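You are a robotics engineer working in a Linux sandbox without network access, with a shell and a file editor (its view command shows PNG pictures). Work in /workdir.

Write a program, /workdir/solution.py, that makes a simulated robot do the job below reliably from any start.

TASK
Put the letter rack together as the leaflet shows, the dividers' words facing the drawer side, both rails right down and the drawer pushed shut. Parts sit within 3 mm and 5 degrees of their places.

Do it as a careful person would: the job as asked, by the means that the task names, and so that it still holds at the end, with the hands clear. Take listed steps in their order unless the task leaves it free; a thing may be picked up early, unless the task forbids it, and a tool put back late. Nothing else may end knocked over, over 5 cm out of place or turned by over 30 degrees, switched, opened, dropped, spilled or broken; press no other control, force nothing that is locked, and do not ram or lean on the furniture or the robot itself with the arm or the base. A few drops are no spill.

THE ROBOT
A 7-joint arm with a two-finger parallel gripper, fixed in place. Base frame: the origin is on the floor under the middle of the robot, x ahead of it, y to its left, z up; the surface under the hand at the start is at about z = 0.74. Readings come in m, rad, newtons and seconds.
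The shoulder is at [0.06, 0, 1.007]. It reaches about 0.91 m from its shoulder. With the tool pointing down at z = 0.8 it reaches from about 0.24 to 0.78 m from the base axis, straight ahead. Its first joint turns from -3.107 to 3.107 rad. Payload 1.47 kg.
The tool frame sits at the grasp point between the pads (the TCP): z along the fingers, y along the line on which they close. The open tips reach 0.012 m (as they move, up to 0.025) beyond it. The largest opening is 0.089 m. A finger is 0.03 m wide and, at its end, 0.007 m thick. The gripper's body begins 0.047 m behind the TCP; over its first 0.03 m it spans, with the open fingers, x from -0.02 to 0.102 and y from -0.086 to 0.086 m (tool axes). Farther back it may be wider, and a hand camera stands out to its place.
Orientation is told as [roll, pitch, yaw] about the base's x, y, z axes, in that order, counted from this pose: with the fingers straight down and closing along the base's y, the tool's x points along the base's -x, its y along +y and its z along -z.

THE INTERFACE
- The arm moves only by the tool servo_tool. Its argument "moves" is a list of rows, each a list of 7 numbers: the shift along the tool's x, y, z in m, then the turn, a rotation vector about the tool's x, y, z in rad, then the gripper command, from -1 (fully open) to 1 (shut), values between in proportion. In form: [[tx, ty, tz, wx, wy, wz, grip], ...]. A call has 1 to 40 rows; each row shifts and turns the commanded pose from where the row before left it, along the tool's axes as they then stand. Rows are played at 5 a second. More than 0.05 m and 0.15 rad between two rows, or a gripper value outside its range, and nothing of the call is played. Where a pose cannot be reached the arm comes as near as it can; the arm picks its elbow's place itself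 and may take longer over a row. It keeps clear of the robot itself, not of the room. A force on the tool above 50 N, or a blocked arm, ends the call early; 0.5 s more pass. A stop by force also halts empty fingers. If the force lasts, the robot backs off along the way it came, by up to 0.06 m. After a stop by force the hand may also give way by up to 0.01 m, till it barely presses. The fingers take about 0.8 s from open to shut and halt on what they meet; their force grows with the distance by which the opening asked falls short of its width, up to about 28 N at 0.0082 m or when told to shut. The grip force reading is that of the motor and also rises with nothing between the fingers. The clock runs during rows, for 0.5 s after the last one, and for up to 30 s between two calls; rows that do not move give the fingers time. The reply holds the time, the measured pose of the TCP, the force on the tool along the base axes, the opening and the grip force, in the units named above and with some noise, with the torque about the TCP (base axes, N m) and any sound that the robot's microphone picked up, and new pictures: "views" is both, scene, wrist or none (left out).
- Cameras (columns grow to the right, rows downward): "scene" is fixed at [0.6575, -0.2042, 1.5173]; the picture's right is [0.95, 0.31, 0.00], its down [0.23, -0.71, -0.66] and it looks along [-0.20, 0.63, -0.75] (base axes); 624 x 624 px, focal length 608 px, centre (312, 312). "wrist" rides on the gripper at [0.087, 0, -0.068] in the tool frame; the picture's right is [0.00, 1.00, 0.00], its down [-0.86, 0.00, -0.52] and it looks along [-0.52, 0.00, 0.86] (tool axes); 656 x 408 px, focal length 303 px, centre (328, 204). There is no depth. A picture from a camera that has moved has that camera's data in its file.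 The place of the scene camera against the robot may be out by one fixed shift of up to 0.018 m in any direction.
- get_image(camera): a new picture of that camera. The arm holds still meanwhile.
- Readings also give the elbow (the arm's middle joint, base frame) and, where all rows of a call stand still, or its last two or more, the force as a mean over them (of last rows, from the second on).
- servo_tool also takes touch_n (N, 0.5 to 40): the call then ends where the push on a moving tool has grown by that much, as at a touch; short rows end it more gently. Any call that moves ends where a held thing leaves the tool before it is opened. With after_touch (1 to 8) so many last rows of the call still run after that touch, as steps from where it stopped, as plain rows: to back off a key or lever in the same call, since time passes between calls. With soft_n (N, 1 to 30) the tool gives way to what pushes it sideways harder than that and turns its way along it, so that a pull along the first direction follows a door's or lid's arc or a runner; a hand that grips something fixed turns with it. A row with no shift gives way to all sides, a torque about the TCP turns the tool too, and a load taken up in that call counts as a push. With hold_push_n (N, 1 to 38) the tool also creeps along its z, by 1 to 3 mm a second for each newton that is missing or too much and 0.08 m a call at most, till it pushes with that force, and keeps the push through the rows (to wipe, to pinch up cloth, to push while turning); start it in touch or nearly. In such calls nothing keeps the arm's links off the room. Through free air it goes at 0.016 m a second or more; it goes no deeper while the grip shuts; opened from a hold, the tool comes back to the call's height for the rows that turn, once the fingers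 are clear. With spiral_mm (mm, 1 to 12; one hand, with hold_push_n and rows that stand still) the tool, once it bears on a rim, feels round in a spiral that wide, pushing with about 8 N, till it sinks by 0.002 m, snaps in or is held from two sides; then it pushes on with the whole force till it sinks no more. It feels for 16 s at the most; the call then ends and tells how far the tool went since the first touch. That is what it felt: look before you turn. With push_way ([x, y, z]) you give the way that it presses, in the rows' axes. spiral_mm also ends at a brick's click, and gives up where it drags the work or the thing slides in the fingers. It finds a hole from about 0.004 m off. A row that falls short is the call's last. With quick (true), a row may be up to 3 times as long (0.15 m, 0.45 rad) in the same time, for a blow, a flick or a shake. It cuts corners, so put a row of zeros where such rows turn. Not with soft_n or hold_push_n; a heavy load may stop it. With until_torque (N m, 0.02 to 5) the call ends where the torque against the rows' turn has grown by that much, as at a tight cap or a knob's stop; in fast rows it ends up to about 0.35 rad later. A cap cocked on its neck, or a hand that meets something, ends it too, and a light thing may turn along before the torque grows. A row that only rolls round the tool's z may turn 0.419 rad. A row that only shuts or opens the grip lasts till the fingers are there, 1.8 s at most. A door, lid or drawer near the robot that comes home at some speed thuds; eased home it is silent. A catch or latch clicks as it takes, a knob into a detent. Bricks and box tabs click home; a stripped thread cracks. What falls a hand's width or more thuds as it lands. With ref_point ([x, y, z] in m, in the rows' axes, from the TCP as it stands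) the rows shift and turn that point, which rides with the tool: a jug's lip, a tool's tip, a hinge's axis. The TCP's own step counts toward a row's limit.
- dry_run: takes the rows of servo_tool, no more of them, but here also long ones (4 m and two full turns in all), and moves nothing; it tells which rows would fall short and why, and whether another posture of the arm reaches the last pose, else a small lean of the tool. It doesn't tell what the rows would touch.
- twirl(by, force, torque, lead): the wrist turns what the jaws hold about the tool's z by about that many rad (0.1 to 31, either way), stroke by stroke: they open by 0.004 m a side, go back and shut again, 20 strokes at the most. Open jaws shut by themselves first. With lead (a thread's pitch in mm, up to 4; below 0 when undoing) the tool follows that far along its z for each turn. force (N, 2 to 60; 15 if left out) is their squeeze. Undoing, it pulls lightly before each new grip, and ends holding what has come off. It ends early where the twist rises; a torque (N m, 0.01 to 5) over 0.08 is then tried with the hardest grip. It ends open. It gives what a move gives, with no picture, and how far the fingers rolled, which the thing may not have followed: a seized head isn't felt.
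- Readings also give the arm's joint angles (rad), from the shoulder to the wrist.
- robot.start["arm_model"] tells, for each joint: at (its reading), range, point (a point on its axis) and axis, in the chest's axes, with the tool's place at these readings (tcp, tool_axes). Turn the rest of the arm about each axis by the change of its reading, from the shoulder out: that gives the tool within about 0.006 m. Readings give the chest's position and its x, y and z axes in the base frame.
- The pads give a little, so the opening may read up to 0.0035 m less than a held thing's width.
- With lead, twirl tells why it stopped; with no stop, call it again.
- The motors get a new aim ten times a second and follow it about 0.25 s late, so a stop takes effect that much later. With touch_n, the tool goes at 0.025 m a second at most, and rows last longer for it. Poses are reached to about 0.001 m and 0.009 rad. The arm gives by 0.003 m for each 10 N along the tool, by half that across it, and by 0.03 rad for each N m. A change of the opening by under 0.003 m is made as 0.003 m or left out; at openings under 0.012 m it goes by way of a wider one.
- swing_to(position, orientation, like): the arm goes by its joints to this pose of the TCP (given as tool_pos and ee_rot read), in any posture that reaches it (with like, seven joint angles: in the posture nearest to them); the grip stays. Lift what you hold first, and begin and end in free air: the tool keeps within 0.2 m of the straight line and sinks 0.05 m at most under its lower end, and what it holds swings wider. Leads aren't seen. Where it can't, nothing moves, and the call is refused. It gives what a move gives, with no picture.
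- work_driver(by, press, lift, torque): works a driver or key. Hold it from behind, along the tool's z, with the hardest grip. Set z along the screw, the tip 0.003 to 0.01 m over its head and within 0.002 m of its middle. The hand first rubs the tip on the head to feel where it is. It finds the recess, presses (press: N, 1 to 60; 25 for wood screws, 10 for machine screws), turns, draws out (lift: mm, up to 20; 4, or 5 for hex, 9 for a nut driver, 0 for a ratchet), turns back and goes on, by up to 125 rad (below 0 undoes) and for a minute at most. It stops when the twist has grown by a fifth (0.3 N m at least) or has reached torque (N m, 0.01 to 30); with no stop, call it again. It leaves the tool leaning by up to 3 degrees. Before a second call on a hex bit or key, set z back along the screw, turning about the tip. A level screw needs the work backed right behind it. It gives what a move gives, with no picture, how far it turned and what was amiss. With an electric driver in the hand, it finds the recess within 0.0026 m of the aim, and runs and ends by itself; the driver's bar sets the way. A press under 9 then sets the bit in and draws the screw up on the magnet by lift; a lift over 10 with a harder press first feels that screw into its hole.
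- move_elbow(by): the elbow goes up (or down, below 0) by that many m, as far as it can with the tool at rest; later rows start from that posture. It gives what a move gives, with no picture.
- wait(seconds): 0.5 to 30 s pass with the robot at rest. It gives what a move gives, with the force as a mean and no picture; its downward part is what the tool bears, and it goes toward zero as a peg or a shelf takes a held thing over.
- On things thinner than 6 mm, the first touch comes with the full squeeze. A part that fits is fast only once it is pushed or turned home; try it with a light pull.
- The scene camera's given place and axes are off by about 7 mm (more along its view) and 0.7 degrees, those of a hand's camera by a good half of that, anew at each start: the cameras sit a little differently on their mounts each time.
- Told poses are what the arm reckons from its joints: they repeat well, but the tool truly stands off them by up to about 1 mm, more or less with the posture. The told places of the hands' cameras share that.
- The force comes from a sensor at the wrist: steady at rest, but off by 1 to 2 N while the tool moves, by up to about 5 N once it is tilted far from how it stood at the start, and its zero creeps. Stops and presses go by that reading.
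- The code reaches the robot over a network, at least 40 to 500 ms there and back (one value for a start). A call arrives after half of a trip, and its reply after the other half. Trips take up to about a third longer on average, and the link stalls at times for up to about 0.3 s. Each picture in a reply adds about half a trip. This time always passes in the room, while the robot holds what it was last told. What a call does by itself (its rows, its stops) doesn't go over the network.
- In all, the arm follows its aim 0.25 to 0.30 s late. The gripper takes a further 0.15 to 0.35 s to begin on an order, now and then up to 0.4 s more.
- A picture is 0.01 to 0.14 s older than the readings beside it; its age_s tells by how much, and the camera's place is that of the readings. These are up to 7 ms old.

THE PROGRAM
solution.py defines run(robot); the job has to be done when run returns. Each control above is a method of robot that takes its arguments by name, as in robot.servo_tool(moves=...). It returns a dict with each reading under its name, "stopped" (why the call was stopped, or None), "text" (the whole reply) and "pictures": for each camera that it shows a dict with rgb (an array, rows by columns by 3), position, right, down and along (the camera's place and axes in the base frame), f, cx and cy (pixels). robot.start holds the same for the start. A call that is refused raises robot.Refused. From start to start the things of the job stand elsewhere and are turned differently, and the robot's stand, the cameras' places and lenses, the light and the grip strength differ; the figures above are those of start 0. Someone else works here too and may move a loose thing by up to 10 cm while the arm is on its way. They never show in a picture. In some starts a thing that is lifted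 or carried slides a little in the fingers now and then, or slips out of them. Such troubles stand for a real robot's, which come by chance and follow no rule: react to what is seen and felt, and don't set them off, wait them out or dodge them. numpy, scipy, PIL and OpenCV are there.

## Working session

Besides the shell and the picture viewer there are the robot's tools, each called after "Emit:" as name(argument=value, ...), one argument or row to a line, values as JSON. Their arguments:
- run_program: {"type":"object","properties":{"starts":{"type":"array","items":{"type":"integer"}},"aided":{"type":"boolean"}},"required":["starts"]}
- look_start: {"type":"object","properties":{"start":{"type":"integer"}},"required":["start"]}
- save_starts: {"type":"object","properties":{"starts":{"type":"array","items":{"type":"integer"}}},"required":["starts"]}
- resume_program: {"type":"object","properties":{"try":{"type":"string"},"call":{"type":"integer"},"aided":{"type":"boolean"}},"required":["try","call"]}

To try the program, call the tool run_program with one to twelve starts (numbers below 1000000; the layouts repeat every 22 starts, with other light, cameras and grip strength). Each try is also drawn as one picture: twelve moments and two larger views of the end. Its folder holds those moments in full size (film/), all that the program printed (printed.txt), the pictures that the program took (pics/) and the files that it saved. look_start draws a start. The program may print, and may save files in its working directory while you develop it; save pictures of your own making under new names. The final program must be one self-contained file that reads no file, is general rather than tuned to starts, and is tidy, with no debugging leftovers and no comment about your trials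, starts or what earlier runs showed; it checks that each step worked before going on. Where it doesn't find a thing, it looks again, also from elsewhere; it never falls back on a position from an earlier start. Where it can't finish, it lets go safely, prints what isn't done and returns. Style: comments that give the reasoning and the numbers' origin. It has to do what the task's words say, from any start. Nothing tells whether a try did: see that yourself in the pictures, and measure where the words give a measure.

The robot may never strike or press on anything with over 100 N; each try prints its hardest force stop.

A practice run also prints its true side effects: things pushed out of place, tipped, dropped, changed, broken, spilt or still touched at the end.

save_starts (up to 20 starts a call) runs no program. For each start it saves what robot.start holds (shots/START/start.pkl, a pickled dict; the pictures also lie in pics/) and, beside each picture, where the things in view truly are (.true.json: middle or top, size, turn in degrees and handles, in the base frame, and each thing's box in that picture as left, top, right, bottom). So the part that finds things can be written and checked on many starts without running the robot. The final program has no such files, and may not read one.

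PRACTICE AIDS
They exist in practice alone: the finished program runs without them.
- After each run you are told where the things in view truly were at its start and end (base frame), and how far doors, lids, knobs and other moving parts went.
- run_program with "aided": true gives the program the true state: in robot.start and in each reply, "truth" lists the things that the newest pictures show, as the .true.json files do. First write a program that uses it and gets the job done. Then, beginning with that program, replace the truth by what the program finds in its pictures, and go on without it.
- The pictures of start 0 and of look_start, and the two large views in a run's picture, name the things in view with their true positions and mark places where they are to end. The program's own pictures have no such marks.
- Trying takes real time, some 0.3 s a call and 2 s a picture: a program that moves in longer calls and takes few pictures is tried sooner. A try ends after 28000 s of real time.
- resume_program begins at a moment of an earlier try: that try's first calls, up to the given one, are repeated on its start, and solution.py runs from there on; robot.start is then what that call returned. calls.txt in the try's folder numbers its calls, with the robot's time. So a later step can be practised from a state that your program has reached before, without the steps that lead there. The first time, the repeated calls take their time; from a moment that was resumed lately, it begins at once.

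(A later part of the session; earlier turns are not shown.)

```bash
cd /workdir; cat src/a_geom.py src/b_shapes.py src/d_arm.py
```

```text
from collections import Counter, namedtuple
from contextlib import suppress
from functools import cache
from itertools import groupby, islice, product

import cv2
import numpy as np
from scipy import fft, ndimage
from scipy.optimize import least_squares
from scipy.spatial import ConvexHull, cKDTree
from scipy.spatial.transform import Rotation

MM = 1e-3
DEG = np.pi / 180
UP = np.array([0, 0, 1.0])
UNITS = np.array([MM, MM, MM, DEG, DEG, DEG])


# ----------------------------------------------------------------------------
# Poses are 4 x 4 matrices, so that they chain from left to right with "@".
# ----------------------------------------------------------------------------

def pose(axes=np.eye(3), place=(0, 0, 0)):
    T = np.eye(4)
    T[:3, :3], T[:3, 3] = axes, place
    return T


def shift(x=0.0, y=0.0, z=0.0):
    return pose(place=(x, y, z))


def turn(x=0.0, y=0.0, z=0.0):
    return pose(Rotation.from_rotvec([x, y, z]).as_matrix())


def step(six):
    """The pose of a shift (three numbers) and a rotation vector (three more)."""
    return shift(*six[:3]) @ turn(*six[3:6])


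def between(A, B):
    """The six numbers that lead from pose A to pose B, along A's axes."""
    D = inverse(A) @ B
    return np.r_[D[:3, 3], Rotation.from_matrix(D[:3, :3]).as_rotvec()]


def blend(A, B, share):
    return A @ step(share * between(A, B))


def inverse(T):
    return pose(T[:3, :3].T, -T[:3, :3].T @ T[:3, 3])


def carry(T, points):
    return np.asarray(points, float) @ T[:3, :3].T + T[:3, 3]


def heading(T):
    return np.arctan2(T[1, 0], T[0, 0])


def tilt(T):
    return np.arctan2(size(T[:2, 2]), T[2, 2])


def levelled(T, z):
    """The upright pose at height z that has the same place and heading."""
    return shift(*T[:2, 3], z) @ turn(z=heading(T))


def flat(points):
    """Places on the table are complex numbers, x + iy, so that a product turns them."""
    return points[..., 0] + 1j * points[..., 1]


def wrap(angle):
    return (angle + np.pi) % (2 * np.pi) - np.pi


def size(vector):
    return np.linalg.norm(vector, axis=-1)


class Solid:
    """A convex body, kept as the planes round its corners."""

    def __init__(self, corners):
        self.corners = np.array(corners, float) * MM
        planes = np.unique(ConvexHull(self.corners).equations.round(7), axis=0)
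        self.normals, self.offsets = planes[:, :3], -planes[:, 3]

    def gap(self, points):
        """How far each point is outside, at least (below 0: inside)."""
        return (points @ self.normals.T - self.offsets).max(-1)

    def hides(self, points, eye, grow):
        """Whether the lines of sight from the points to the eye run through the body."""
        room = self.offsets + grow - points @ self.normals.T
        rate = (eye - points) @ self.normals.T
        at = room / np.where(np.abs(rate) < 1e-12, 1e-12, rate)
        return np.where(rate <= -1e-12, at, 0).max(1) < np.where(rate > -1e-12, at, 1).min(1).clip(max=1)

    def skin(self):
        """Points spread over the surface; on bulky bodies they lie farther apart."""
        low, high = self.corners.min(0), self.corners.max(0)
        spacing = max(8 * MM, (high - low).min() / 5)
        lines = [np.linspace(a, b, int(np.ceil((b - a) / spacing)) + 1) for a, b in zip(low, high)]
        grid = np.stack(np.meshgrid(*lines), -1).reshape(-1, 3)
        gap = self.gap(grid)
        return np.vstack([grid[(gap < 0.1 * MM) & (gap > -0.7 * spacing)], self.corners])


# ----------------------------------------------------------------------------
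# The parts' shapes. Lengths here are in mm, measured by fitting these outlines
# to close pictures. Each origin is under the part's middle, with z up.
# ----------------------------------------------------------------------------

def box(xs, ys, zs):
    return Solid([(x, y, z) for x in xs for y in ys for z in zs])


def loop(corners):
    return list(zip(corners, corners[1:] + corners[:1]))


def oblong(xs, ys, z):
    return loop([(xs[0], ys[0], z), (xs[1], ys[0], z), (xs[1], ys[1], z), (xs[0], ys[1], z)])


def ring(x, y, z, radius):
    return loop([(x + radius * np.cos(a), y + radius * np.sin(a), z)
                 for a in np.arange(36) * 10 * DEG])


def block_edges(xs, ys, zs):
    posts = [((x, y, zs[0]), (x, y, zs[1])) for x in xs for y in ys]
    return oblong(xs, ys, zs[0]) + oblong(xs, ys, zs[1]) + posts


def mirrored(half):
    return half + [(-x, z) for x, z in half[::-1]]


def plate_edges(corners):
    """Dividers and rails are cut from 6 mm board, which stands in their x-z plane."""
    front, back = ([(x, y, z) for x, z in corners] for y in (-3, 3))
    return loop(front) + loop(back) + list(zip(front, back))


def plate(corners):
    return Solid([(x, y, z) for x, z in corners for y in (-3, 3)])


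def along(edges, spacing):
    """Points (m) along edges (mm), with each one's direction and its edge's number."""
    points, ways, numbers = [], [], []
    for number, (a, b) in enumerate(np.array(edges, float)):
        count = max(1, round(size(b - a) / spacing) - 1)
        points += [a + (b - a) * (k + 1) / (count + 1) for k in range(count)]
        ways += [(b - a) / size(b - a)] * count
        numbers += [number] * count
    return np.array(points) * MM, np.array(ways), np.array(numbers)


def edge_cue(edges):
    """Level edges to search for. A direction is kept doubled, as a line has no sense."""
    points, ways, _ = along(edges, 3)
    return "edge", points, (ways[:, 0] + 1j * ways[:, 1]) ** 2


def colour_cue(colour, lines, weight=1.0):
    """Level lines that should (weight above 0) or should not show a colour."""
    points = along(lines, 3)[0]
    return colour, points, np.full(len(points), weight)


def outline(half, y=0):
    return loop([(x, y, z) for x, z in mirrored(half)])


class Shape:
    def __init__(self, edges, solids, cues=(), span=2 * np.pi, paint=None, halo=(), spacing=1.5):
        self.points, self.ways, self.numbers = along(edges, spacing)
        self.solids = solids
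        self.cues = cues                      # what to search for while it stands upright
        self.span = span                      # the turn after which it looks the same
        # Dots that have a colour from whichever side they are seen, and dots round a board that have not.
        self.paint = {colour: along(lines, 9)[0] for colour, lines in (paint or {}).items()}
        self.halo = along(halo, 14)[0] if halo else None
        self.skin = np.vstack([solid.skin() for solid in solids])
        self.bounds = box(*np.column_stack([self.skin.min(0), self.skin.max(0)]) / MM)

    def say(self, index):
        """Weights for some edge points. Those of one edge err alike, so together they count as two at most."""
        numbers = self.numbers[index]
        return 2 / (2 + np.bincount(numbers, minlength=1)[numbers])

    def gap(self, points, limit):
        """The least distance of the points from the shape, if that is under limit."""
        points = points[self.bounds.gap(points) < limit]
        return min(solid.gap(points).min(initial=limit) for solid in self.solids)

    def apart(self, other, place, limit):
        """The same for another shape that has a pose in this one's frame."""
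        return other.gap(carry(inverse(place), self.skin), self.gap(carry(place, other.skin), limit))


BASE_X, BASE_Y, BASE_TOP = 120, 65, 42        # the drawer side is at -y
SLOT_X, SLOT_YS, TAB = -35, (45, 15, -15, -45), 12
RECESS_X, RECESS_Y, RECESS_R, RECESS_DEPTH = 85.6, 20, 25.6, 7
MOUTH_XS, MOUTH_ZS = (59.9, 111.5), (7.5, 30.5)
RAIL_XS, RAIL_TOP = (-105, 35), 40            # where the dividers' notches line up
DRAWER_FACE, DRAWER_BACK = -31, 49            # the drawer's box, from its front plate on
CUP_R, CUP_TOP = 24, 75
TRAY_X, TRAY_Y, TRAY_TOP, TRAY_FLOOR = 100, 120, 13.5, 6

# The leaflet's steps 2 to 5 go from the tallest divider, at the back, to the lowest.
DIVIDER_TOPS = {"blue": 134, "green": 114, "yellow": 94, "red": 74}


def base_shape():
    top = oblong((-BASE_X, BASE_X), (-BASE_Y, BASE_Y), BASE_TOP)
    marks = ring(RECESS_X, RECESS_Y, BASE_TOP, RECESS_R)
    for y in SLOT_YS:
        marks += oblong((SLOT_X - 40.5, SLOT_X + 40.5), (y - 3.35, y + 3.35), BASE_TOP)
    mouth = loop([(MOUTH_XS[i], -BASE_Y, MOUTH_ZS[k]) for i, k in ((0, 0), (1, 0), (1, 1), (0, 1))])
    extent = (-BASE_X, BASE_X), (-BASE_Y, BASE_Y), (0, BASE_TOP)
    return Shape(block_edges(*extent) + marks + mouth, [box(*extent)],
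                 [edge_cue(top + marks)], spacing=2.5)


def divider_shape(colour, top):
    crown = [(46, top - 12), (42.5, top - 3.5), (34, top)]
    notch = [(74.8, 40), (73.6, 38), (73.6, 26), (66.4, 26), (66.4, 38), (65.2, 40)]
    ear = [(82, TAB), (82, 40), *notch, (46, 40)]
    solids = [plate(mirrored([(46, TAB)] + crown)), box((-40, 40), (-3, 3), (0, TAB)),
              box((-82, 82), (-3, 3), (TAB, 26)), box((-66.4, 66.4), (-3, 3), (26, 40)),
              box((73.6, 82), (-3, 3), (26, 40)), box((-82, -73.6), (-3, 3), (26, 40))]
    cues = [colour_cue(colour, [((-x, 0, z), (x, 0, z))])
            for x, z in ((40, top - 2), (44, (top + 40) / 2), (80, 22))]
    cues += [colour_cue(colour, [((-40, y, top), (40, y, top)) for y in (-8, 8)], -0.5),
             colour_cue(colour, [((x, 0, top - 14), (1.3 * x, 0, top - 14)) for x in (-49, 49)], -2)]
    inside = [(37, 3), (37, 15), (80, 15), (80, 23), (62, 23), (62, 37), (43, 37), (43, top - 10), (34, top - 3)]
    return Shape(plate_edges(mirrored([(40, 0), (40, TAB)] + ear + crown)), solids, cues, np.pi,
                 {colour: outline(inside)}, outline([(46, -6), (88, 6), (88, 46), (52, 46), (52, top + 6)]))


def rail_shape():
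    half = []
    for x in (15, 45):
        half += [(x - 5.1, 0), (x - 3.6, 2), (x - 3.6, 14.4), (x + 3.6, 14.4), (x + 3.6, 2), (x + 5.1, 0)]
    crown = [(68, RAIL_TOP - 8), (60, RAIL_TOP)]
    teeth = (-68, -48.6), (-41.4, -18.6), (-11.4, 11.4), (18.6, 41.4), (48.6, 68)
    solids = [plate(mirrored([(68, 14.4)] + crown))] + [box(xs, (-3, 3), (0, 14.4)) for xs in teeth]
    cues = [colour_cue("brown", [((-x, 0, z), (x, 0, z))]) for x, z in ((60, 37), (66, 27), (66, 17))]
    cues += [colour_cue("brown", [((-60, y, RAIL_TOP), (60, y, RAIL_TOP)) for y in (-8, 8)], -0.5),
             colour_cue("brown", [((x, 0, 28), (1.2 * x, 0, 28)) for x in (-71, 71)], -2)]
    inside = [(9, 3), (22, 3), (38, 3), (51, 3), (66, 3), (66, 17), (66, 31), (59, 37)]
    return Shape(plate_edges(mirrored(half + [(68, 0)] + crown)), solids, cues, np.pi,
                 {"brown": outline(inside), "edge": outline([(68, 0)] + crown)}, outline([(74, -6), (74, RAIL_TOP + 6)]))


def drawer_shape():
    ys = DRAWER_FACE, DRAWER_BACK
    front = (-29, 29), (DRAWER_FACE - 5, DRAWER_FACE), (0, 26)
    inside = (-22, 22), (DRAWER_FACE + 3, DRAWER_BACK - 4.7), (3.7, 22)
    edges = block_edges((-25, 25), ys, (0, 22)) + block_edges(*front) + block_edges(*inside)
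    solids = [box(*front), box((-25, -22), ys, (0, 22)), box((22, 25), ys, (0, 22)),
              box((-25, 25), (inside[1][1], ys[1]), (0, 22)), box((-25, 25), (ys[0], inside[1][0]), (0, 22)),
              box((-25, 25), ys, (0, 3.7)), box((-7, 7), (-49, front[1][0]), (6, 20))]
    cues = [edge_cue(oblong((-23.5, 23.5), (ys[0], ys[1] - 2), 22)), edge_cue(oblong(*front[:2], 26)),
            colour_cue("brown", [((-28, DRAWER_FACE - 3, 22), (28, DRAWER_FACE - 3, 22))]),
            colour_cue("yellow", [((-3, -44, 14), (3, -44, 14))], 4)]
    paint = {"brown": outline([(27, 2), (27, 24)], DRAWER_FACE - 4), "yellow": [((-1, -46, 13), (1, -46, 13))],
             "edge": oblong((-24, 24), (ys[0], ys[1] - 1), 22)}
    return Shape(edges, solids, cues, paint=paint, halo=outline([(35, -6), (35, 32)], DRAWER_FACE - 3))


def cup_shape():
    rim, foot = ring(0, 0, CUP_TOP, CUP_R), ring(0, 0, 0, CUP_R)
    inner = ring(0, 0, CUP_TOP, CUP_R - 3)
    cues = [edge_cue(rim + inner), colour_cue("white", oblong((-10, 10), (-10, 10), 25))]
    flanks = [(a, b) for (a, _), (b, _) in zip(foot, rim)]

    def lengthwise(*ys):
        return [((0, y, 0), (0, y, CUP_TOP)) for y in ys]

    paint = {"white": lengthwise(-20, -7, 7, 20),
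             "edge": lengthwise(-CUP_R, CUP_R) + rim[::2] + foot[:9:2] + foot[-9::2]}
    return Shape(rim + inner + foot + flanks, [Solid([a for a, _ in rim[::2] + foot[::2]])], cues, 0,
                 paint, lengthwise(-CUP_R - 5, CUP_R + 5))


def tray_shape():
    xs, ys = np.array([-TRAY_X, TRAY_X]), np.array([-TRAY_Y, TRAY_Y])
    wall = np.array([5.5, -5.5])
    edges = block_edges(xs, ys, (0, TRAY_TOP)) + block_edges(xs + wall, ys + wall, (TRAY_FLOOR, TRAY_TOP))
    solids = [box(xs, ys, (0, TRAY_FLOOR))]
    solids += [box(pair, ys, (0, TRAY_TOP)) for pair in zip(xs, xs + wall)]
    solids += [box(xs, pair, (0, TRAY_TOP)) for pair in zip(ys, ys + wall)]
    cues = [edge_cue(oblong(xs + 0.7 * wall, ys + 0.7 * wall, 10)),
            colour_cue("pale", oblong(xs + 3 * wall, ys + 3 * wall, TRAY_FLOOR), 0.3),
            colour_cue("pale", oblong(xs - wall, ys - wall, TRAY_FLOOR), -0.3)]
    return Shape(edges, solids, cues, np.pi, spacing=5)


@cache
def hand_shape(opening_mm):
    """The gripper in the tool frame. The fingers swing, so the tips draw back as they open."""
    gap = opening_mm / 2
    tip = tip_length(opening_mm * MM) / MM
    # The wrist's housing stands 76 + 45 mm off the tool's axis, to any side.
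    wrist = [(x, y, z) for (x, y, _), _ in ring(0, 0, 0, 121)[::3] for z in (-290, -200)]
    solids = [Solid(wrist), box((-45, 45), (-50, 50), (-200, -130)),
              box((-30, 30), (-50, 50), (-130, -45)),            # body
              box((-53, -28), (-17, 17), (-120, -70)),           # plug
              box((30, 115), (-45, 45), (-100, -55))]            # camera and its bracket
    for side in (-1, 1):
        def slab(*corners):
            return Solid([(x, side * y, z) for x in (-15, 15) for y, z in corners])
        solids += [slab((gap, tip), (gap + 6.5, tip), (gap, tip - 16), (gap + 6.5, tip - 16)),
                   slab((gap, tip - 16), (gap + 14, tip - 16), (gap, tip - 48), (gap + 16, tip - 48)),
                   slab((gap, tip - 48), (gap + 16, tip - 48), (gap + 45, tip - 70), (gap + 45, -75), (gap, -75))]
    return Shape([], solids)


def tip_length(opening):
    """How far the tips reach beyond the TCP: 12 to 25 mm, on links 55 mm long."""
    return np.sqrt(0.055 ** 2 - (opening / 2 - 0.009) ** 2) - 0.030


class Thing:
    """A part or tray. Its pose is in the base frame, or in the tool's while it is held."""

    def __init__(self, name, shape):
        self.name, self.shape = name, shape
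        self.riders = {}                      # the parts that are in it, with their poses on it
        self.at = None                        # None while it has to be looked for ...
        self.last = None                      # ... round this point
        self.held = False

    @property
    def at(self):
        return self._at

    @at.setter
    def at(self, T):
        self._at = T
        for part, seat in self.riders.items():
            part.at = None if T is None else T @ seat

    def place(self, tool):
        return tool @ self.at if self.held else self.at

    def like(self, other):
        """Of the poses in which it looks the same, the one turned most like other."""
        span = self.shape.span or 1e-6
        return self.at @ turn(z=span * round(wrap(heading(other) - heading(self.at)) / span))


# ----------------------------------------------------------------------------
# Moving: straight lines for short moves, arcs round the shoulder for long ones.
# ----------------------------------------------------------------------------

DOWN = pose(np.diag([-1.0, 1, -1]))           # the tool's axes where ee_rot reads zero
OUTWARD = pose(np.diag([1.0, -1, -1]))        # fingers down, the camera on the +x side
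FULL_OPENING = 0.089
SPIN_LIMIT = 2.6                              # joint 7 ends at 3.05 rad; the elbow's sway takes the rest


class Trouble(Exception):
    """A step did not work out; the text says how."""


class Arm:
    def __init__(self, robot):
        self.robot = robot
        start = robot.start
        self.shoulder = np.array(start["chest position"]) + start["arm_model"]["point"][1]
        self.read(start)
        self.aim = self.tool                  # the commanded pose, from which rows count
        self.grip = -1.0
        self.free_force = self.force

    def read(self, reply):
        self.reply = reply
        self.tool = pose(Rotation.from_euler("xyz", reply["ee_rot"]).as_matrix(), reply["tool_pos"]) @ DOWN
        self.opening = reply["opening"]
        self.force = np.array(reply.get("mean force", reply["wrist_force"]))
        self.stopped = reply.get("stopped") or ("out of reach" if "out of reach" in reply.get("text", "") else None)

    def slack(self, T):
        """How much farther the arm could stretch at this pose. From the arm's model: the
        wrist lies 0.247 m behind the TCP and 0.076 m off its axis, 0.649 m out at most."""
        wrist = T[:3, 3] - 0.247 * T[:3, 2] - self.shoulder
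        lengthwise = wrist @ T[:3, 2]
        return 0.649 - np.hypot(lengthwise, size(wrist - lengthwise * T[:3, 2]) - 0.076)

    def bearing(self, point):
        """The direction and the level distance of a point from the shoulder."""
        x, y = (point - self.shoulder)[:2]
        return np.arctan2(y, x), np.hypot(x, y)

    def radial(self, direction, distance, z):
        """An upright frame at that place, its x pointing away from the shoulder."""
        return shift(*self.shoulder[:2]) @ turn(z=direction) @ shift(distance, 0, z)

    def to_polar(self, T):
        """Direction, distance, height, two angles of lean, and the spin about the fingers.
        The spin is 0 with the camera outward, which is the middle of joint 7's range."""
        direction, distance = self.bearing(T[:3, 3])
        local = turn(z=-direction) @ T @ OUTWARD
        axis = np.cross([0, 0, 1], local[:3, 2])
        lean = axis / (size(axis) + 1e-12) * np.arctan2(size(axis), local[2, 2])
        return np.array([direction, distance, T[2, 3], *lean[:2], heading(turn(*-lean) @ local)])

    def from_polar(self, polar):
        return self.radial(*polar[:3]) @ turn(*polar[3:5]) @ turn(z=polar[5]) @ OUTWARD

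    def reaches(self, T):
        """Whether the arm is neither stretched out, nor folded up, nor wound up at a pose.
        The more the hand leans, the sooner its camera meets the forearm."""
        return (self.slack(T) > 6 * MM and not self.folded(T)
                and abs(self.to_polar(T)[5]) < SPIN_LIMIT - min(tilt(T @ OUTWARD) ** 2, 0.95))

    def folded(self, T):
        """With the wrist nearer to the shoulder than 0.21 m, the elbow is at its end."""
        return size(carry(T, [0, 0, -0.247]) - self.shoulder) < 0.21

    @property
    def twisted(self):
        """With the upper arm upright, joints 1 and 3 can drift against each other to their ends."""
        return abs(self.reply["joint angles"][2]) > 1.6

    def unwind(self, z):
        """Swing to the posture that all moves here count on: elbow up, joint 7 in mid-range."""
        here = self.bearing(self.tool[:3, 3])[0]
        # A swing is refused if the tool would stray too far, so several ends are offered.
        for direction, distance in product((here, here - 0.4, here + 0.4), (0.45, 0.55, 0.35)):
            goal = self.from_polar([direction, distance, z, 0, 0, 0])
            angles = Rotation.from_matrix((goal @ DOWN)[:3, :3]).as_euler("xyz")
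            with suppress(self.robot.Refused):
                self.read(self.robot.swing_to(position=goal[:3, 3].tolist(), orientation=angles.tolist(),
                                              like=[float(direction), 0, 0, 1.6, 0, 1.5, 0]))
                self.aim = self.tool
                return

    def move(self, *goals, pace=25 * MM, rest=0, **options):
        """Go straight through the goals, by pace in each row. Tells whether it got there."""
        path = [self.aim]
        for goal in goals:
            here = path[-1]
            change = between(here, goal)
            # A turn counts as the way of a point 0.2 m off.
            count = int(np.ceil(max(size(change[:3]), 0.2 * size(change[3:]), 1e-9) / pace))
            path += [blend(here, goal, (k + 1) / count) for k in range(count)]
        path += [path[-1]] * rest
        for first in range(0, len(path) - 1, 40):
            piece = path[first:first + 41]
            rows = [[*between(a, b).tolist(), self.grip] for a, b in zip(piece, piece[1:])]
            self.read(self.robot.servo_tool(moves=rows, **options))
            self.aim = piece[-1]
            if self.stopped:
                self.aim = self.where_stopped(piece)
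                return False
        return True

    def can_follow(self, path):
        """Ask, without moving, whether the joints allow a path from the present posture."""
        marks = [self.aim, *path[::-1][::1 + len(path) // 40][::-1]]
        rows = [[*between(a, b).tolist(), self.grip] for a, b in zip(marks, marks[1:])]
        return not self.robot.dry_run(moves=rows).get("would fall short")

    def where_stopped(self, path):
        """The commanded pose after a stop: on the path after a touch, else as measured."""
        if "row's line" not in self.stopped:
            return self.tool
        fine = [blend(a, b, share) for a, b in zip(path, path[1:]) for share in np.linspace(0, 1, 21)]
        return min(fine, key=lambda T: size(T[:3, 3] - self.tool[:3, 3]))

    def rest(self, **options):
        """Stand still in free air, for a steady force reading or a picture. The count of
        the commanded pose drifts by a millimetre or two, so it is drawn to the measured one."""
        self.move(rest=2, **options)
        self.aim = blend(self.aim, self.tool, 0.5)
        self.free_force = self.force

    def push(self, way):
        """The force (N) with which the tool bears along a direction."""
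        return (self.free_force - self.force) @ way

    def nudge(self, way, **options):
        return self.move(shift(*way) @ self.aim, **options)

    def feel(self, *goals, force=6.0, pace=5 * MM):
        """Go through the goals, but stop at a touch. Tells whether the way was free."""
        return self.move(*goals, pace=pace, touch_n=force)

    def trim(self, goal, point, ways):
        """Go to a pose so that a point of the load is true along the given ways. The motors'
        aims come in steps of 1 mm and half a degree, so it may take a few small tries."""
        in_hand = carry(inverse(goal), point)
        if not self.feel(goal):
            return False
        for _ in range(4):
            miss = (point - carry(self.tool, in_hand)) @ ways.T
            if np.abs(miss).max() < 0.3 * MM:
                break
            if not self.nudge(0.8 * miss @ ways):
                return False
        return True

    def open_to(self, opening):
        self.grip = float(1 - 2 * min(opening / FULL_OPENING, 1))
        self.move(rest=1)
```

```bash
cd /workdir; cat w/ctx.py; cat w/ck.py; cat w/sum.sh; ls runs | tail -20; sed -n '/^ *6[0-9][0-9] /p' runs/040_start134/dev.txt | cut -c1-200 | tail -70
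```

```text
from lib import *
np.set_printoptions(linewidth=200,suppress=True,precision=3)
def load(start,run=None):
    d=sorted(glob.glob(f'/workdir/runs/{run or "*"}_start{start}'))[-1]
    L=pickle.load(open(d+'/log.pkl','rb'))
    class R: start=L['start']
    if 'arm_model' not in R.start or 'scene' not in (R.start.get('pictures') or {}):
        st=pickle.load(open('/workdir/shots/0/start.pkl','rb')); R.start={**st,**R.start,'pictures':st['pictures']}
    J=Job(R); J.wood=L['wood']; J.eyes.lens=L.get('lens',J.eyes.lens)
    def view(c):
        r=L['calls'][c-1][2]; v=View(r['pictures']['wrist'],toolpose(r),r['opening']).balance(L['wood']); v.call=c; return v
    def state(c,k=0,when='before'):
        f=[f for f in L['fits'] if f['call']==c][k]
        J.eyes.mount=f['mount'].copy()
        J.seats.clear()
        for t in J.things: t.at,t.held=f[when][t.name]
        J.seats.update({t:f['seats'][t.name] for t in J.things if t.name in f.get('seats',{})})
        J.table=J.base.at[2,3] if J.base.at is not None else TABLE
        return f
    return L,J,view,state
def save(*ims):
    H=max(i.shape[0] for i in ims); W=max(i.shape[1] for i in ims)
    ims=[np.pad(i,((0,H-i.shape[0]),(0,W-i.shape[1]),(0,0))) for i in ims]
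    n=max(1,1400//W)
    while len(ims)%n and len(ims)>n: ims.append(ims[0]*0)
    cv2.imwrite('/workdir/w/o.png',np.vstack([np.hstack(ims[k:k+n]) for k in range(0,len(ims),n)])[...,::-1])
from ctx import *
import os
exec(open('/workdir/w/state.py').read())
def checkpoint(run,call):
    t_=[l.split()[-1] for l in open(f'/workdir/runs/{run}/dev.txt') if 'STEP' in l and l.split()[0]==str(call)][-1]
    c=pickle.load(open(sorted(glob.glob(f'/workdir/runs/{run}/check_{float(t_):.1f}_*.pkl'))[0],'rb'))
    L,s,view,state=load(run.split('start')[1],run[:3])
    s.arm.read(L['calls'][call-1][2] if call else L['start']); load_state(s,c)
    return L,s,view,state
def tell(J):
    for t in J.things:
        if t.at is not None:
            T=t.place(J.arm.tool); print('%15s'%t.name,((T[:3,3]-[0,0,J.table])*1e3).round(),'yaw',round(heading(T)/DEG),'tilt',round(tilt(T)/DEG),'polar',np.round(J.arm.bearing(T[:3,3]),3),'held'*t.held)
def plan(J,extra=(),scale=2):
    im=np.dstack([J.floor.top*120]*3).astype(np.uint8); im=cv2.resize(im,None,fx=scale,fy=scale,interpolation=0)
    def px(p): return np.int32(((p-J.floor.points[0,0])[...,1::-1]/PITCH+.5)*scale)
    for T,sh,col in [(t.at,t.shape,(255,255,255)) for t in J.standing()]+list(extra):
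        cv2.polylines(im,[cv2.convexHull(px(carry(T,sh.bounds.corners)))],True,col)
    for r in (.22,.58,.72): cv2.circle(im,tuple(px(J.arm.shoulder)),int(r/PITCH*scale),(0,0,200))
    return np.ascontiguousarray(im[::-1,::-1])
#!/bin/bash
# sum.sh RUN : troubles and ends of all starts of a run
for d in /workdir/runs/$1_start*; do echo "== ${d##*/} $(grep -c 'STEP bring' $d/dev.txt) pulls; $(tail -1 $d/dev.txt)"; grep 'DROP\|set up\|Mishap\|Not done\|found\|Error\|set down \[' $d/dev.txt | sed -E 's/the commanded pose.*//; s/the force on the tool changed.*/touch/; s/the hand was stopped on its way/stopped/; s/([0-9]\.[0-9]{2})[0-9]+/\1/g; s/  +/ /g; s/(found [a-z ]+)\[[^]]*\]/\1/' | grep -v "Mishap: the held thing" | cut -c1-120 | awk '{k=$0; sub(/^ *[0-9]+/,"",k); gsub(/[-0-9.]+/,"",k); if (k ~ /Mishap/ && ++n[k]>2) {if(n[k]==3) print "..."; stop=1}; if(!stop||k~/Not done/) print}'; done
038_start117
038_start118
038_start119
038_start120
038_start121
038_start122
038_start123
039_start119
040_start124
040_start125
040_start126
040_start127
040_start128
040_start129
040_start130
040_start131
040_start132
040_start133
040_start134
040_start135
600   in [ 1.387 -0.585  2.281  0.042  0.03  -0.145] 1.0438488363914145 False [-4.71 -6.62  9.66]
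603     measure base 0.91 (1: 0.91) [ 0.101 -0.197  0.888 -0.151 -0.07  -0.28 ]
603   CHECK green divider 0.92 [ 0.165 -0.442 -0.072  0.131 -0.169  0.15 ]
603 STEP fetch yellow divider t 1528.6
603   room 3.5 [ 1.076  0.536  0.84  -0.002 -0.002 -1.934]
607     measure yellow divider 0.83 (1: 0.83) [ 0.903 -0.579  0.454 -0.419 -0.028  0.083]
611     measure yellow divider 0.88 (1: 0.88) [-0.212  0.036  0.153  0.071  0.023  0.065]
611   words 0.417 seen 1.00 side -1.0
613   took yellow divider: opening 6.0 [-0.18 -0.07  0.  ] [-0.194  0.326 -0.528 -0.295 -0.088 -0.021]
614 STEP put_divider yellow divider t 1552.8
617     sight 0.89 sag 0.0
617     measure base 0.92 (1: 0.92) [ 0.042  0.205  2.14  -0.026 -0.038  0.116]
619     sight 0.92 sag 0.0
619     measure base 0.95 (1: 0.95) [ 0.165 -0.183  2.449 -0.056 -0.049  0.047]
625   down [ 0.46  -0.37  -0.662 -0.083 -0.094 -0.145] True [0.07 0.04 0.96]
627   at the end [-0.678  0.241 -1.113 -0.036  0.249 -0.031] True [-0.23 -0.76  0.26]
628   in [-0.091 -0.25  -0.39   0.019  0.093 -0.036] -0.6806265255617783 False [-4.03 -6.16  7.16]
631     measure base 0.95 (1: 0.95) [ 0.143  0.398  2.254  0.065 -0.007 -0.215]
631   CHECK yellow divider 0.92 [-0.491 -0.456 -0.147  0.005  0.004  0.272]
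631 STEP fetch red divider t 1606.2
631   room 3.7 [ 1.022  0.584  0.818 -0.007 -0.024 -1.891]
636     measure red divider 0.83 (33: 0.53) [-14.572  -1.073   1.336  -1.885   0.367   1.131]
639     measure red divider 0.89 (1: 0.89) [ 1.043 -0.949  1.664  0.424 -0.253 -0.119]
639   words 0.344 seen 1.00 side -1.0
641   took red divider: opening 6.0 [-0.03  0.04  0.18] [ 0.084  0.381 -0.24   0.019  0.002 -0.036]
642 STEP put_divider red divider t 1633.0
646     sight 0.88 sag 0.0
646     measure base 0.96 (1: 0.96) [-0.001 -0.159  2.509  0.109 -0.026  0.294]
648     sight 0.88 sag 0.0
648     measure base 0.95 (1: 0.95) [-0.05  -0.149  2.252  0.133 -0.099 -0.017]
651   down [-0.267  0.431 -0.286  0.125  0.072 -0.132] True [ 0.05 -0.38  0.91]
653   at the end [-0.864  0.597 -0.41   0.022  0.416 -0.247] True [ 0.25 -0.58  0.01]
654   in [-0.431 -0.351 -0.741 -0.007  0.145 -0.121] -0.27076928567326686 False [-4.75 -7.18  6.21]
657     measure base 0.97 (1: 0.97) [ 0.102  0.025  2.514  0.031 -0.055 -0.054]
657   CHECK red divider 0.92 [-0.111 -0.341 -0.414 -0.071  0.108 -0.002]
657 STEP fetch first rail t 1688.1
657   room 2.9 [ 0.255  0.669  0.796  0.043 -0.166  0.284]
663     measure first rail 0.91 (1: 0.91) [ 0.254  0.676  0.019 -0.377 -0.055  0.074]
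666     measure first rail 0.90 (1: 0.90) [-0.062 -0.236 -0.169  0.07  -0.052  0.021]
668   took first rail: opening 6.0 [-0.18  0.03  0.19] [ 0.709 -0.624  0.005 -0.03   0.118  0.085]
669 STEP put_rail first rail t 1712.9
671 Mishap: the hand was stopped on its way (stopped in row 3: the held thing left the tool; the commanded pose is now the measured one)
672   LOSE first rail held [741.416 189.459  80.396]
673 STEP find first rail t 1721.9
684   confirm first rail: [0.67 0.66 0.32 0.25] 0.76 0.88
684   found first rail [-13.359  -9.385 -62.056] 18.339386714068983 94.20054374452249
684 STEP review t 1741.8
695     measure base 0.86 (1: 0.86) [-1.286 -1.067 -0.806 -0.086  0.258 -0.02 ]
695     measure first rail 0.77 (1: 0.77) [ 0.059  2.236  0.387  1.35   0.002 -0.094]
695     measure second rail 0.78 (1: 0.78) [-0.182 -0.25   0.089 -0.417 -0.045  0.053]
695     measure drawer 0.91 (1: 0.91) [-0.061  0.128  0.014 -0.027 -0.007  0.121]
695     measure pen cup 0.86 (1: 0.86) [ 0.261 -0.085  0.031  0.001  0.002 -0.114]
695     measure fittings tray 0.83 (1: 0.83) [-0.22   0.288  0.12  -0.02  -0.004 -0.002]
695 STEP fetch first rail t 1769.1
695   push out [-112.763  -41.042    0.   ] 18.999999999999904 [ 0.25   0.775  0.784  0.    -0.4   -2.   ]
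```

```bash
cd /workdir; cat src/c_vision.py
```

```text
# ----------------------------------------------------------------------------
# Seeing: a coarse search over the table, then a fit of the shapes' edges.
# ----------------------------------------------------------------------------

# Colours as limits on log(R/G), log(B/G) and log(G), all relative to the table's wood,
# which takes out the light and the camera's cast. A row (a, b, g, c) asks that
# a log(R/G) + b log(B/G) + g log(G) > c; each limit lies midway to the nearest other colour.
COLOURS = {"blue": [(0, 1, 0, 0.45), (-1, 0, 0, 0.2), (0, 0, -1, -0.35)],
           "green": [(-1, 0, 0, 0.22), (-1, -1, 0, 0.2)],
           "yellow": [(0, -1, 0, 0.27), (-1, 0, 0, -0.25)],
           "red": [(1, 0, 0, 0.32)],
           "brown": [(2, 1.3, -0.1, 0.16), (1, 0, 0, -0.15), (-1, 0, -0.1, -0.29), (0, 0, -0.5, -0.05)],
           "white": [(0, 1, 0, 0.13), (-1, 0, 0, 0.05), (0, 0, 1, 0.1)],
           "pale": [(-2, 0, 0, 0.07), (1, 0, 0, -0.35), (0, -1, 0, -0.22)],
           "wood": [(1, 0, 0, -0.15), (-1, 0, 0, -0.17), (0, 1, 0, -0.25), (-1, -1, 0, -0.12), (0, 0, 1, -1.0)]}

GAMMA = 2.2                                   # light against a picture's grey values
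CELL = 3 * MM                                 # the search's grid

# How far a pose may be from what is expected: along x, y, z, then about x, y, z.
ROUGH = np.array([10 * MM] * 3 + [1 * DEG, 1 * DEG, 5 * DEG])                  # before calibrating
STANDING = np.array([10 * MM, 10 * MM, 0.5 * MM, 0.15 * DEG, 0.15 * DEG, 5 * DEG])
UPRIGHT = np.array([10 * MM, 10 * MM, 1 * MM, 1.5 * DEG, 0.3 * DEG, 5 * DEG])      # a plate with play
ANYHOW = np.array([10 * MM] * 3 + [10 * DEG] * 3)
AGAIN = np.array([2 * MM, 2 * MM, 0.5 * MM, 0.15 * DEG, 0.15 * DEG, 0.5 * DEG])    # from another posture
SEATED = np.array([3 * MM, 3 * MM, 3 * MM, 2 * DEG, 2 * DEG, 2 * DEG])
HELD = np.array([1 * MM, 0.5 * MM, 0.2 * MM, 0.5 * DEG, 0.15 * DEG, 0.5 * DEG])  # the pads close along y
SLID = np.array([2 * MM, 0.5 * MM, 3 * MM, 0.5 * DEG, 2 * DEG, 0.5 * DEG])
FIXED = np.full(6, 1e-7)
MOUNT = np.array([4 * MM] * 3 + [0.5 * DEG] * 3 + [0.006])    # the camera on the hand; focal length
TRUST = 10.0                                  # per px squared: an edge is found to 0.2 or 0.3 px
JITTER = np.array([0.3 * MM] * 3 + [0.06 * DEG] * 3)          # a told pose against the true one


class View:
    """A picture of the wrist camera, with the hand's pose and opening at that time."""

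    def __init__(self, picture, tool, opening):
        self.raw = picture["rgb"].astype(np.float32)
        self.focal = picture["f"]
        self.centre = np.array([picture["cx"], picture["cy"]]) - 0.5     # as an array index
        self.tool = tool
        self.hand = hand_shape(round(opening / MM)).solids[-6:]
        self.jitter = np.zeros(6)
        self.light = self.rgb = None

    def balance(self, wood):
        """Scale the colours so that the table's wood is 1. A lens blurs light, not grey
        values, so edges are sought in the light; else bright things would seem larger."""
        self.light = cv2.GaussianBlur(((self.raw + 1) / np.float32(wood)) ** GAMMA, (0, 0), 0.6)
        self.rgb = self.light ** (1 / GAMMA)
        return self

    def tints(self):
        logs = np.log(cv2.GaussianBlur(self.rgb, (0, 0), 0.7))
        return np.dstack([logs[..., 0] - logs[..., 1], logs[..., 2] - logs[..., 1], logs[..., 1]])

    def colour(self, name):
        """From 0 to 1: how surely each pixel has this colour, or lies on an "edge"."""
        if name == "edge":
            steep = np.hypot(*np.gradient(self.tints()[..., 2]))
            return np.clip(cv2.dilate(steep, np.ones((3, 3))) / 0.08 - 0.3, 0, 1)
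        limits = np.float32(COLOURS[name])
        return np.clip((self.tints() @ limits[:, :3].T - limits[:, 3]).min(-1) / 0.1 + 0.5, 0, 1)

    def contains(self, pixels, border=4):
        return ((pixels > border) & (pixels < np.array(self.raw.shape[1::-1]) - 1 - border)).all(-1)


def sample(image, pixels, how=cv2.INTER_LINEAR):
    """The image's values at an array of pixel places, which has two or three axes."""
    grid = np.float32(pixels if pixels.ndim == 3 else pixels[:, None])
    values = cv2.remap(image, grid[..., 0], grid[..., 1], how, borderMode=cv2.BORDER_REPLICATE)
    return values if pixels.ndim == 3 else values[:, 0]


def nearest_edges(image, pixels, normals, window):
    """Along each normal: the distance (px) to the likeliest colour step, and its contrast."""
    reach = np.arange(-window - 1.5, window + 1.6, 0.5)
    line = pixels[:, None] + reach[:, None] * normals[:, None]
    beside = (normals[:, ::-1] * [-1, 1])[:, None]
    profile = sum(sample(image, line + k * beside, cv2.INTER_CUBIC) for k in (-1, 0, 1)) / 3
    slope, reach = size(profile[:, 2:] - profile[:, :-2]), reach[1:-1]
    peaks = (slope[:, 1:-1] >= slope[:, 2:]) & (slope[:, 1:-1] > slope[:, :-2])
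    brightness = np.maximum(profile[:, 2:-2].mean(-1), 0.03)
    contrast = peaks * slope[:, 1:-1] / (GAMMA * brightness ** (1 - 1 / GAMMA))     # in grey values
    merit = np.sqrt(contrast) * np.exp(-0.5 * (reach[1:-1] / window) ** 2)
    rows, best = np.arange(len(pixels)), merit.argmax(1) + 1
    left, top, right = (slope[rows, best + k] for k in (-1, 0, 1))
    offset = reach[best] + 0.25 * (left - right) / np.minimum(left - 2 * top + right, -1e-6)
    return offset, contrast[rows, best - 1]


def spread_out(scores, places, handicap):
    """An order by score, less a handicap for each better one in the same 50 mm square.
    That keeps one false patch from drawing a whole search to itself."""
    squares = np.round(flat(places) / 0.05)
    ranks = np.zeros(len(scores))
    for square in np.unique(squares):
        ranks[squares == square] = np.argsort(np.argsort(-scores[squares == square]))
    return np.argsort(handicap * ranks - scores)


class Eyes:
    def __init__(self, picture, tool):
        # The camera's place is always reckoned from the tool's: its own told place wanders
        # against that by a millimetre or two, which would move what the hand holds.
        axes = np.column_stack([picture["right"], picture["down"], picture["along"]])
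        self.lens = inverse(tool) @ pose(Rotation.from_matrix(axes).as_matrix(), picture["position"])
        self.mount = np.zeros(7)              # the error of that, see MOUNT
        self.things = []                      # all that may hide something

    def camera(self, view):
        return view.tool @ self.lens @ step(self.mount[:6] + view.jitter)

    def project(self, view, points):
        """Pixel places of points in the base frame, and the points in the camera's frame."""
        local = carry(inverse(self.camera(view)), points)
        focal = view.focal * (1 + self.mount[6])
        return focal * local[..., :2] / np.maximum(local[..., 2:], 1 * MM) + view.centre, local

    def in_sight(self, view, points, things):
        """Which points are in the picture and behind neither the fingers nor the things."""
        seen = view.contains(self.project(view, points)[0])
        eye = self.camera(view)[:3, 3]
        # A thing shrinks a little so as not to hide its own edges; the fingers grow,
        # so that their edges are not taken for a part's.
        bodies = [(view.tool, view.hand, 1.5 * MM)]
        bodies += [(t.place(view.tool), t.shape.solids, -0.15 * MM) for t in things if t.at is not None]
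        for place, solids, grow in bodies:
            back = inverse(place)
            local, local_eye = carry(back, points), carry(back, eye)
            for solid in solids:
                seen[seen] = ~solid.hides(local[seen], local_eye, grow)
        return seen

    def plan_view(self, views, cue, grid):
        """A cue's strength over a level grid of points, as the views' mean."""
        total, count = 0, 0
        for view in views:
            pixels = self.project(view, grid)[0]
            coarse = grid[::4, ::4]
            seen = self.in_sight(view, coarse.reshape(-1, 3), []).reshape(coarse.shape[:2])
            seen = np.kron(seen, np.ones((4, 4), np.float32))[:grid.shape[0], :grid.shape[1]]
            if cue == "edge":
                plan = sample(view.rgb, pixels)
                gx, gy = (cv2.Sobel(plan, -1, *order) / 8 for order in ((0, 1), (1, 0)))
                across = ((gx + 1j * gy) ** 2).sum(-1)
                # Clear edges count alike, whatever their contrast; wood grain stays under 0.04.
                strength = -across / (np.abs(across) + 0.06 ** 2)
            else:
                # Where another divider is in the way, the picture says nothing either way.
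                own = view.colour(cue)
                other = sum(view.colour(name) for name in DIVIDER_TOPS if name != cue)
                strength = sample(np.clip(2 * own + other * (cue in DIVIDER_TOPS), 0, 2) - 1, pixels)
            total, count = total + strength * seen, count + seen
        mean = ndimage.gaussian_filter(total / np.maximum(count, 1), 1.2)
        return mean[::2, ::2].astype(np.complex64)

    def search(self, shape, views, middle, reach, count):
        """The likeliest poses of an upright shape with its foot at middle's height."""
        extent = max(size(points[:, :2]).max() for _, points, _ in shape.cues)
        cells = fft.next_fast_len(int(2 * (reach + extent) / CELL))
        line = (np.arange(2 * cells) - cells) * CELL / 2
        level = np.stack(np.meshgrid(line, line, [0.0], indexing="ij"), -1)[:, :, 0] + middle
        spectra = [fft.fft2(self.plan_view(views, cue, level + [0, 0, points[0, 2]]))
                   for cue, points, _ in shape.cues]
        yaws = np.arange(0, shape.span + 1e-6, CELL / extent)
        best, best_yaw = np.full((cells, cells), -np.inf), np.zeros((cells, cells))
        for yaw in yaws:
            overlap = 0
            for spectrum, (cue, points, weights) in zip(spectra, shape.cues):
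                index = np.round(carry(turn(z=yaw), points)[:, :2] / CELL).astype(int)
                pattern = np.zeros((cells, cells), np.complex64)
                np.add.at(pattern, tuple(index.T), weights * (np.exp(2j * yaw) if cue == "edge" else 1))
                overlap = overlap + spectrum * fft.fft2(pattern).conj()
            score = fft.ifft2(overlap).real
            best_yaw[score > best] = yaw
            best = np.maximum(best, score)
        level = level[::2, ::2]
        peaks = (best == ndimage.maximum_filter(best, 7)) & (size(level - middle) < reach)
        order = np.argsort(-best[peaks])[:count]
        best /= sum(np.abs(weights).sum() for _, _, weights in shape.cues)
        return [(shift(*level[peaks][k]) @ turn(z=best_yaw[peaks][k]), best[peaks][k]) for k in order]

    def evidence(self, view, colour):
        """For each pixel: 1 if it has the colour and no known part accounts for that, 0 if
        it tells nothing, as a gleam, a finger or a known thing may be in the way, else -1."""
        image = np.maximum(2 * view.colour(colour), view.colour("white") * (colour != "edge")) - 1
        bodies = [(view.tool, view.hand, True)]
        bodies += [(t.place(view.tool), t.shape.solids, colour in ("edge", *list(t.shape.paint)[:1]))
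                   for t in self.things if t.at is not None and "tray" not in t.name]
        covered = np.zeros((2, *image.shape), np.uint8)
        for place, solids, blind in bodies:
            for solid in solids:
                pixels, local = self.project(view, carry(place, solid.corners))
                if local[:, 2].min() > 10 * MM:
                    cv2.fillConvexPoly(covered[int(blind)], cv2.convexHull(np.int32(pixels.round())), 1)
        hidden, blind = (cv2.dilate(layer, np.ones((3, 3))) for layer in covered)
        return np.pad((np.maximum(image, hidden - 1.0) * (1 - blind))[8:-8, 8:-8], 8).astype(np.float32)

    def hunt(self, shape, views, masks, grid, sunk, count):
        """The likeliest poses of a part that lies anyhow among the grid's points. Many
        random poses are tried, and the best climb on until their dots show their colour.
        The masks tell which pixels of each view may count for a pose, and sunk tells
        how deep points lie in something solid."""
        random = np.random.default_rng(0)
        main = next(iter(shape.paint))
        middle = shape.paint[main].mean(0)
        sharp = [{colour: np.minimum(self.evidence(view, colour), mask) for colour in shape.paint}
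                 for view, mask in zip(views, masks)]

        def dots(axes, places, own):
            return (own - middle) @ axes.transpose(0, 2, 1) + places[:, None]

        def score(axes, places, blur):
            total = -sunk(dots(axes, places, shape.paint[main])).max(1).clip(0) / (20 * MM)
            for view, images in zip(views, sharp):
                if shape.span == 0:
                    # A round thing turns its x to each camera, so that its outline is at its sides.
                    side = np.cross(axes[..., 2], self.camera(view)[:3, 3] - places)
                    side /= size(side)[:, None]
                    axes = np.stack([np.cross(side, axes[..., 2]), side, axes[..., 2]], -1)

                def shown(colour, own):
                    image = cv2.GaussianBlur(images[colour], (0, 0), blur)
                    return sample(image, self.project(view, dots(axes, places, own))[0])

                # Without the halo any pose would do that lies within the coloured patch.
                total += (np.mean([shown(*entry).mean(1) for entry in shape.paint.items()], 0)
                          - 0.6 * shown(main, shape.halo).clip(0).mean(1)) / len(views)
            return total

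        votes = [sample(images[main], self.project(view, grid)[0]) for view, images in zip(views, sharp)]
        odds = (np.mean(votes, 0).ravel() - 0.2).clip(0) ** 3
        if odds.sum() == 0:
            return []
        places = random.choice(grid.reshape(-1, 3), 30000, p=odds / odds.sum(dtype=float))
        axes = Rotation.random(len(places), random).as_matrix()
        scores = score(axes, places, 3)
        for spread, climbers in zip(np.geomspace(1, 0.05, 24), np.geomspace(400, 60, 24).astype(int)):
            best = spread_out(scores, places, 0.002)[:climbers].repeat(16)
            steps = random.normal(size=(len(best), 6)) * spread * (np.arange(len(best)) % 16 > 0)[:, None]
            axes = Rotation.from_rotvec(12 * DEG * steps[:, 3:]).as_matrix() @ axes[best]
            places = places[best] + 8 * MM * steps[:, :3]
            scores = score(axes, places, 1 + 2 * spread)
            best = scores.reshape(-1, 16).argmax(1) + 16 * np.arange(climbers)
            axes, places, scores = axes[best], places[best], scores[best]
        points = dots(axes, places, shape.points)
        kept = []
        for k in np.argsort(-scores):
            if all(cKDTree(points[other]).query(points[k])[0].max() > 6 * MM for other in kept):
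                kept.append(k)
        kept = np.array(kept)[spread_out(scores[kept], places[kept], 0.02)]
        # Colour hardly tells a rail's top from its foot, nor a cup's: the edges have to.
        return [(pose(axes[k], places[k]) @ turn(y=flip) @ shift(*-middle), scores[k])
                for k in kept[:count] for flip in (0, np.pi)]

    def match(self, view, thing, others, window):
        """The thing's edge points that the view shows: their numbers, their normals in the
        picture, and the distances and contrasts of the colour steps found there."""
        shape, place = thing.shape, thing.place(view.tool)
        points = carry(place, shape.points)
        seen = self.in_sight(view, points, others)
        if shape.span == 0:
            # A round thing's upright lines show only where the line of sight grazes it.
            sight = (carry(inverse(place), self.camera(view)[:3, 3]) - shape.points)[:, :2]
            facing = (sight * shape.points[:, :2]).sum(1) / size(sight) / size(shape.points[:, :2])
            seen &= (shape.ways[:, 2] == 0) | (np.abs(facing) < np.sin(5 * DEG))
        index = np.flatnonzero(seen)
        if len(index) == 0:
            return index, np.zeros((0, 2)), np.zeros(0), np.zeros(0)
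        pixels = self.project(view, points[index])[0]
        ways = self.project(view, carry(place, shape.points + shape.ways * 0.1 * MM)[index])[0] - pixels
        ways /= size(ways)[:, None] + 1e-12
        normals = ways[:, ::-1] * [-1, 1]
        # Edges less than 3 px apart blur into one another and would pull each other.
        a, b = cKDTree(pixels).query_pairs(4.0, output_type="ndarray").T
        apart = np.abs(((pixels[a] - pixels[b]) * normals[a]).sum(1))
        clash = (apart > 0.7) & (apart < 3) & (np.abs((ways[a] * ways[b]).sum(1)) > 0.8)
        keep = np.ones(len(index), bool)
        keep[a[clash]] = keep[b[clash]] = False
        if not keep.any():
            return index[keep], normals[keep], np.zeros(0), np.zeros(0)
        return (index[keep], normals[keep]) + nearest_edges(view.light, pixels[keep], normals[keep], window)

    def fit(self, loose, views, windows=(5, 3, 2, 1.5), calibrate=False):
        """Move things so that their edges lie on the pictures'. loose maps each thing to
        its leeway. With calibrate the camera's mount is found as well. Gives, for each
        thing, the share of its visible edge points that then lie on a clear edge."""
        things = list(loose)
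        others = things + [t for t in self.things if t not in loose]
        bodies = [(k, thing, body, seat) for k, thing in enumerate(things)
                  for body, seat in [(thing, np.eye(4)), *thing.riders.items()]]
        starts = [t.at for t in things]
        mount_at = 6 * len(things)
        # With one view the told pose's error cannot be told from the things' poses.
        leeway = np.concatenate([*loose.values(), MOUNT if calibrate else np.full(7, 1e-7),
                                 *[JITTER if len(views) > 1 else FIXED] * len(views)])
        expected = np.r_[np.zeros(mount_at), self.mount * (not calibrate), np.zeros(6 * len(views))]
        state = np.r_[np.zeros(mount_at), self.mount, np.zeros(6 * len(views))]

        def adopt():
            for k, thing in enumerate(things):
                thing.at = starts[k] @ step(state[6 * k:])
            self.mount = state[mount_at:mount_at + 7].copy()
            for k, view in enumerate(views):
                view.jitter = state[mount_at + 7 + 6 * k:][:6].copy()

        adopt()
        for window in windows:
            slopes, misses, weights = [np.zeros((0, len(state)))], [np.zeros(0)], [np.zeros(0)]
            for v, view in enumerate(views):
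                for k, thing, body, seat in bodies:
                    index, normals, miss, contrast = self.match(view, body, others, window)
                    own, place = carry(seat, body.shape.points[index]), thing.place(view.tool)
                    pixels, local = self.project(view, carry(place, own))
                    # How many pixels the point moves along its normal for each m in camera axes.
                    outward = ((pixels - view.centre) * normals).sum(1)
                    rate = np.column_stack([view.focal * normals, -outward]) / local[:, 2:]
                    own_rate = rate @ self.camera(view)[:3, :3].T @ place[:3, :3]
                    by_camera = -np.hstack([rate, np.cross(local, rate)])
                    slope = np.zeros((len(index), len(state)))
                    slope[:, 6 * k:6 * k + 6] = np.hstack([own_rate, np.cross(own, own_rate)])
                    slope[:, mount_at:mount_at + 7] = np.column_stack([by_camera, outward])
                    slope[:, mount_at + 7 + 6 * v:][:, :6] = by_camera * (not thing.held)
                    slopes.append(slope * leeway)
                    misses.append(miss)
                    weights.append(np.clip((contrast - 0.03) / 0.12, 0, 1) * body.shape.say(index))
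            slopes, misses, weights = map(np.concatenate, (slopes, misses, weights))
            change = np.zeros(len(state))
            for scale in (window / 2, window / 3, window / 4, window / 5, window / 5):
                # Cauchy weights, narrowing, so that shadows and grain lose their say.
                trust = TRUST * weights / (1 + ((misses - slopes @ change) / scale) ** 2) ** 2
                change = np.linalg.solve((slopes.T * trust) @ slopes + np.eye(len(state)),
                                         slopes.T @ (trust * misses) + (expected - state) / leeway)
            state = state + change * leeway
            adopt()
        shares = [self.agreement(thing, views, others) for thing in things]
        for view in views:
            view.jitter = np.zeros(6)
        return shares

    def agreement(self, thing, views, others):
        """The share of a thing's visible edge points that lie on a clear edge."""
        good, count = 0, 10
        for view in views:
            for body in (thing, *thing.riders):
                index, _, miss, contrast = self.match(view, body, others, 1.5)
                # From close by, the shapes' own errors of up to 0.8 mm count for more than the edges'.
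                depth = self.project(view, carry(body.place(view.tool), body.shape.points[index]))[1][:, 2]
                near = np.abs(miss) < np.clip(0.8 * MM * view.focal / depth, 0.7, 1.6)
                good, count = good + (near & (contrast > 0.05)).sum(), count + len(index)
        return good / count


PITCH = 5 * MM                                # the grid of the table's map


class Floor:
    """A map of the table's top, less the leaflet and whatever else lies there."""

    def __init__(self, eyes, views, middle):
        self.eyes = eyes
        line = np.arange(-0.65, 0.65, PITCH)
        self.points = np.stack(np.meshgrid(line, line, [0.0], indexing="ij"), -1)[:, :, 0] + middle
        votes = np.zeros(self.points.shape[:2])
        for view in views:
            seen = eyes.in_sight(view, self.points.reshape(-1, 3), eyes.things).reshape(votes.shape)
            votes += seen * (sample(view.colour("wood"), eyes.project(view, self.points)[0]) - 0.5)
        under = self.under([(t.at, t.shape) for t in eyes.things if t.at is not None])
        # Things hide a strip round their feet, and shadows leave small gaps.
        self.top = ndimage.binary_closing((votes > 0) | ndimage.binary_dilation(under, iterations=4), iterations=3)

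    def under(self, bodies):
        """The cells that lie under the bodies, which are poses with shapes."""
        cells = np.zeros(self.points.shape[:2], np.uint8)
        for place, shape in bodies:
            corners = (carry(place, shape.bounds.corners) - self.points[0, 0])[:, 1::-1] / PITCH
            cv2.fillConvexPoly(cells, cv2.convexHull(np.int32(corners.round())), 1)
        return cells > 0

    def bears(self, place):
        """Whether a place is on the top."""
        cell = (place - flat(self.points[0, 0])) / PITCH
        return ndimage.map_coordinates(self.top, [[cell.real], [cell.imag]], order=0)[0]

    def room(self, bodies):
        """A function that tells how far places are from the bodies and from the top's edges."""
        free = self.top & ~self.under(bodies)
        distance = PITCH * (ndimage.distance_transform_edt(free) - ndimage.distance_transform_edt(~free))

        def at(places):
            cells = (places - flat(self.points[0, 0])) / PITCH
            return ndimage.map_coordinates(distance, [cells.real, cells.imag], order=1, mode="nearest")
        return at

    def mask(self, view):
        """The pixels that have the top behind them; the room's floor is as brown as a rail."""
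        corner = inverse(self.eyes.camera(view)) @ shift(*self.points[0, 0])
        lens = np.array([[view.focal, 0, view.centre[0]], [0, view.focal, view.centre[1]], [0, 0, 1]])
        return cv2.warpPerspective(np.float32(self.top), lens @ corner[:3, [1, 0, 3]] * [PITCH, PITCH, 1],
                                   view.raw.shape[1::-1])

    def space(self, middle, reach):
        """Points over the top round middle, up to the height of a divider on its end."""
        near = self.points[self.top & (size((self.points - middle)[..., :2]) < reach)]
        return near[::1 + len(near) // 10000, None] + np.arange(1, 160, 6)[:, None] * MM * UP
```

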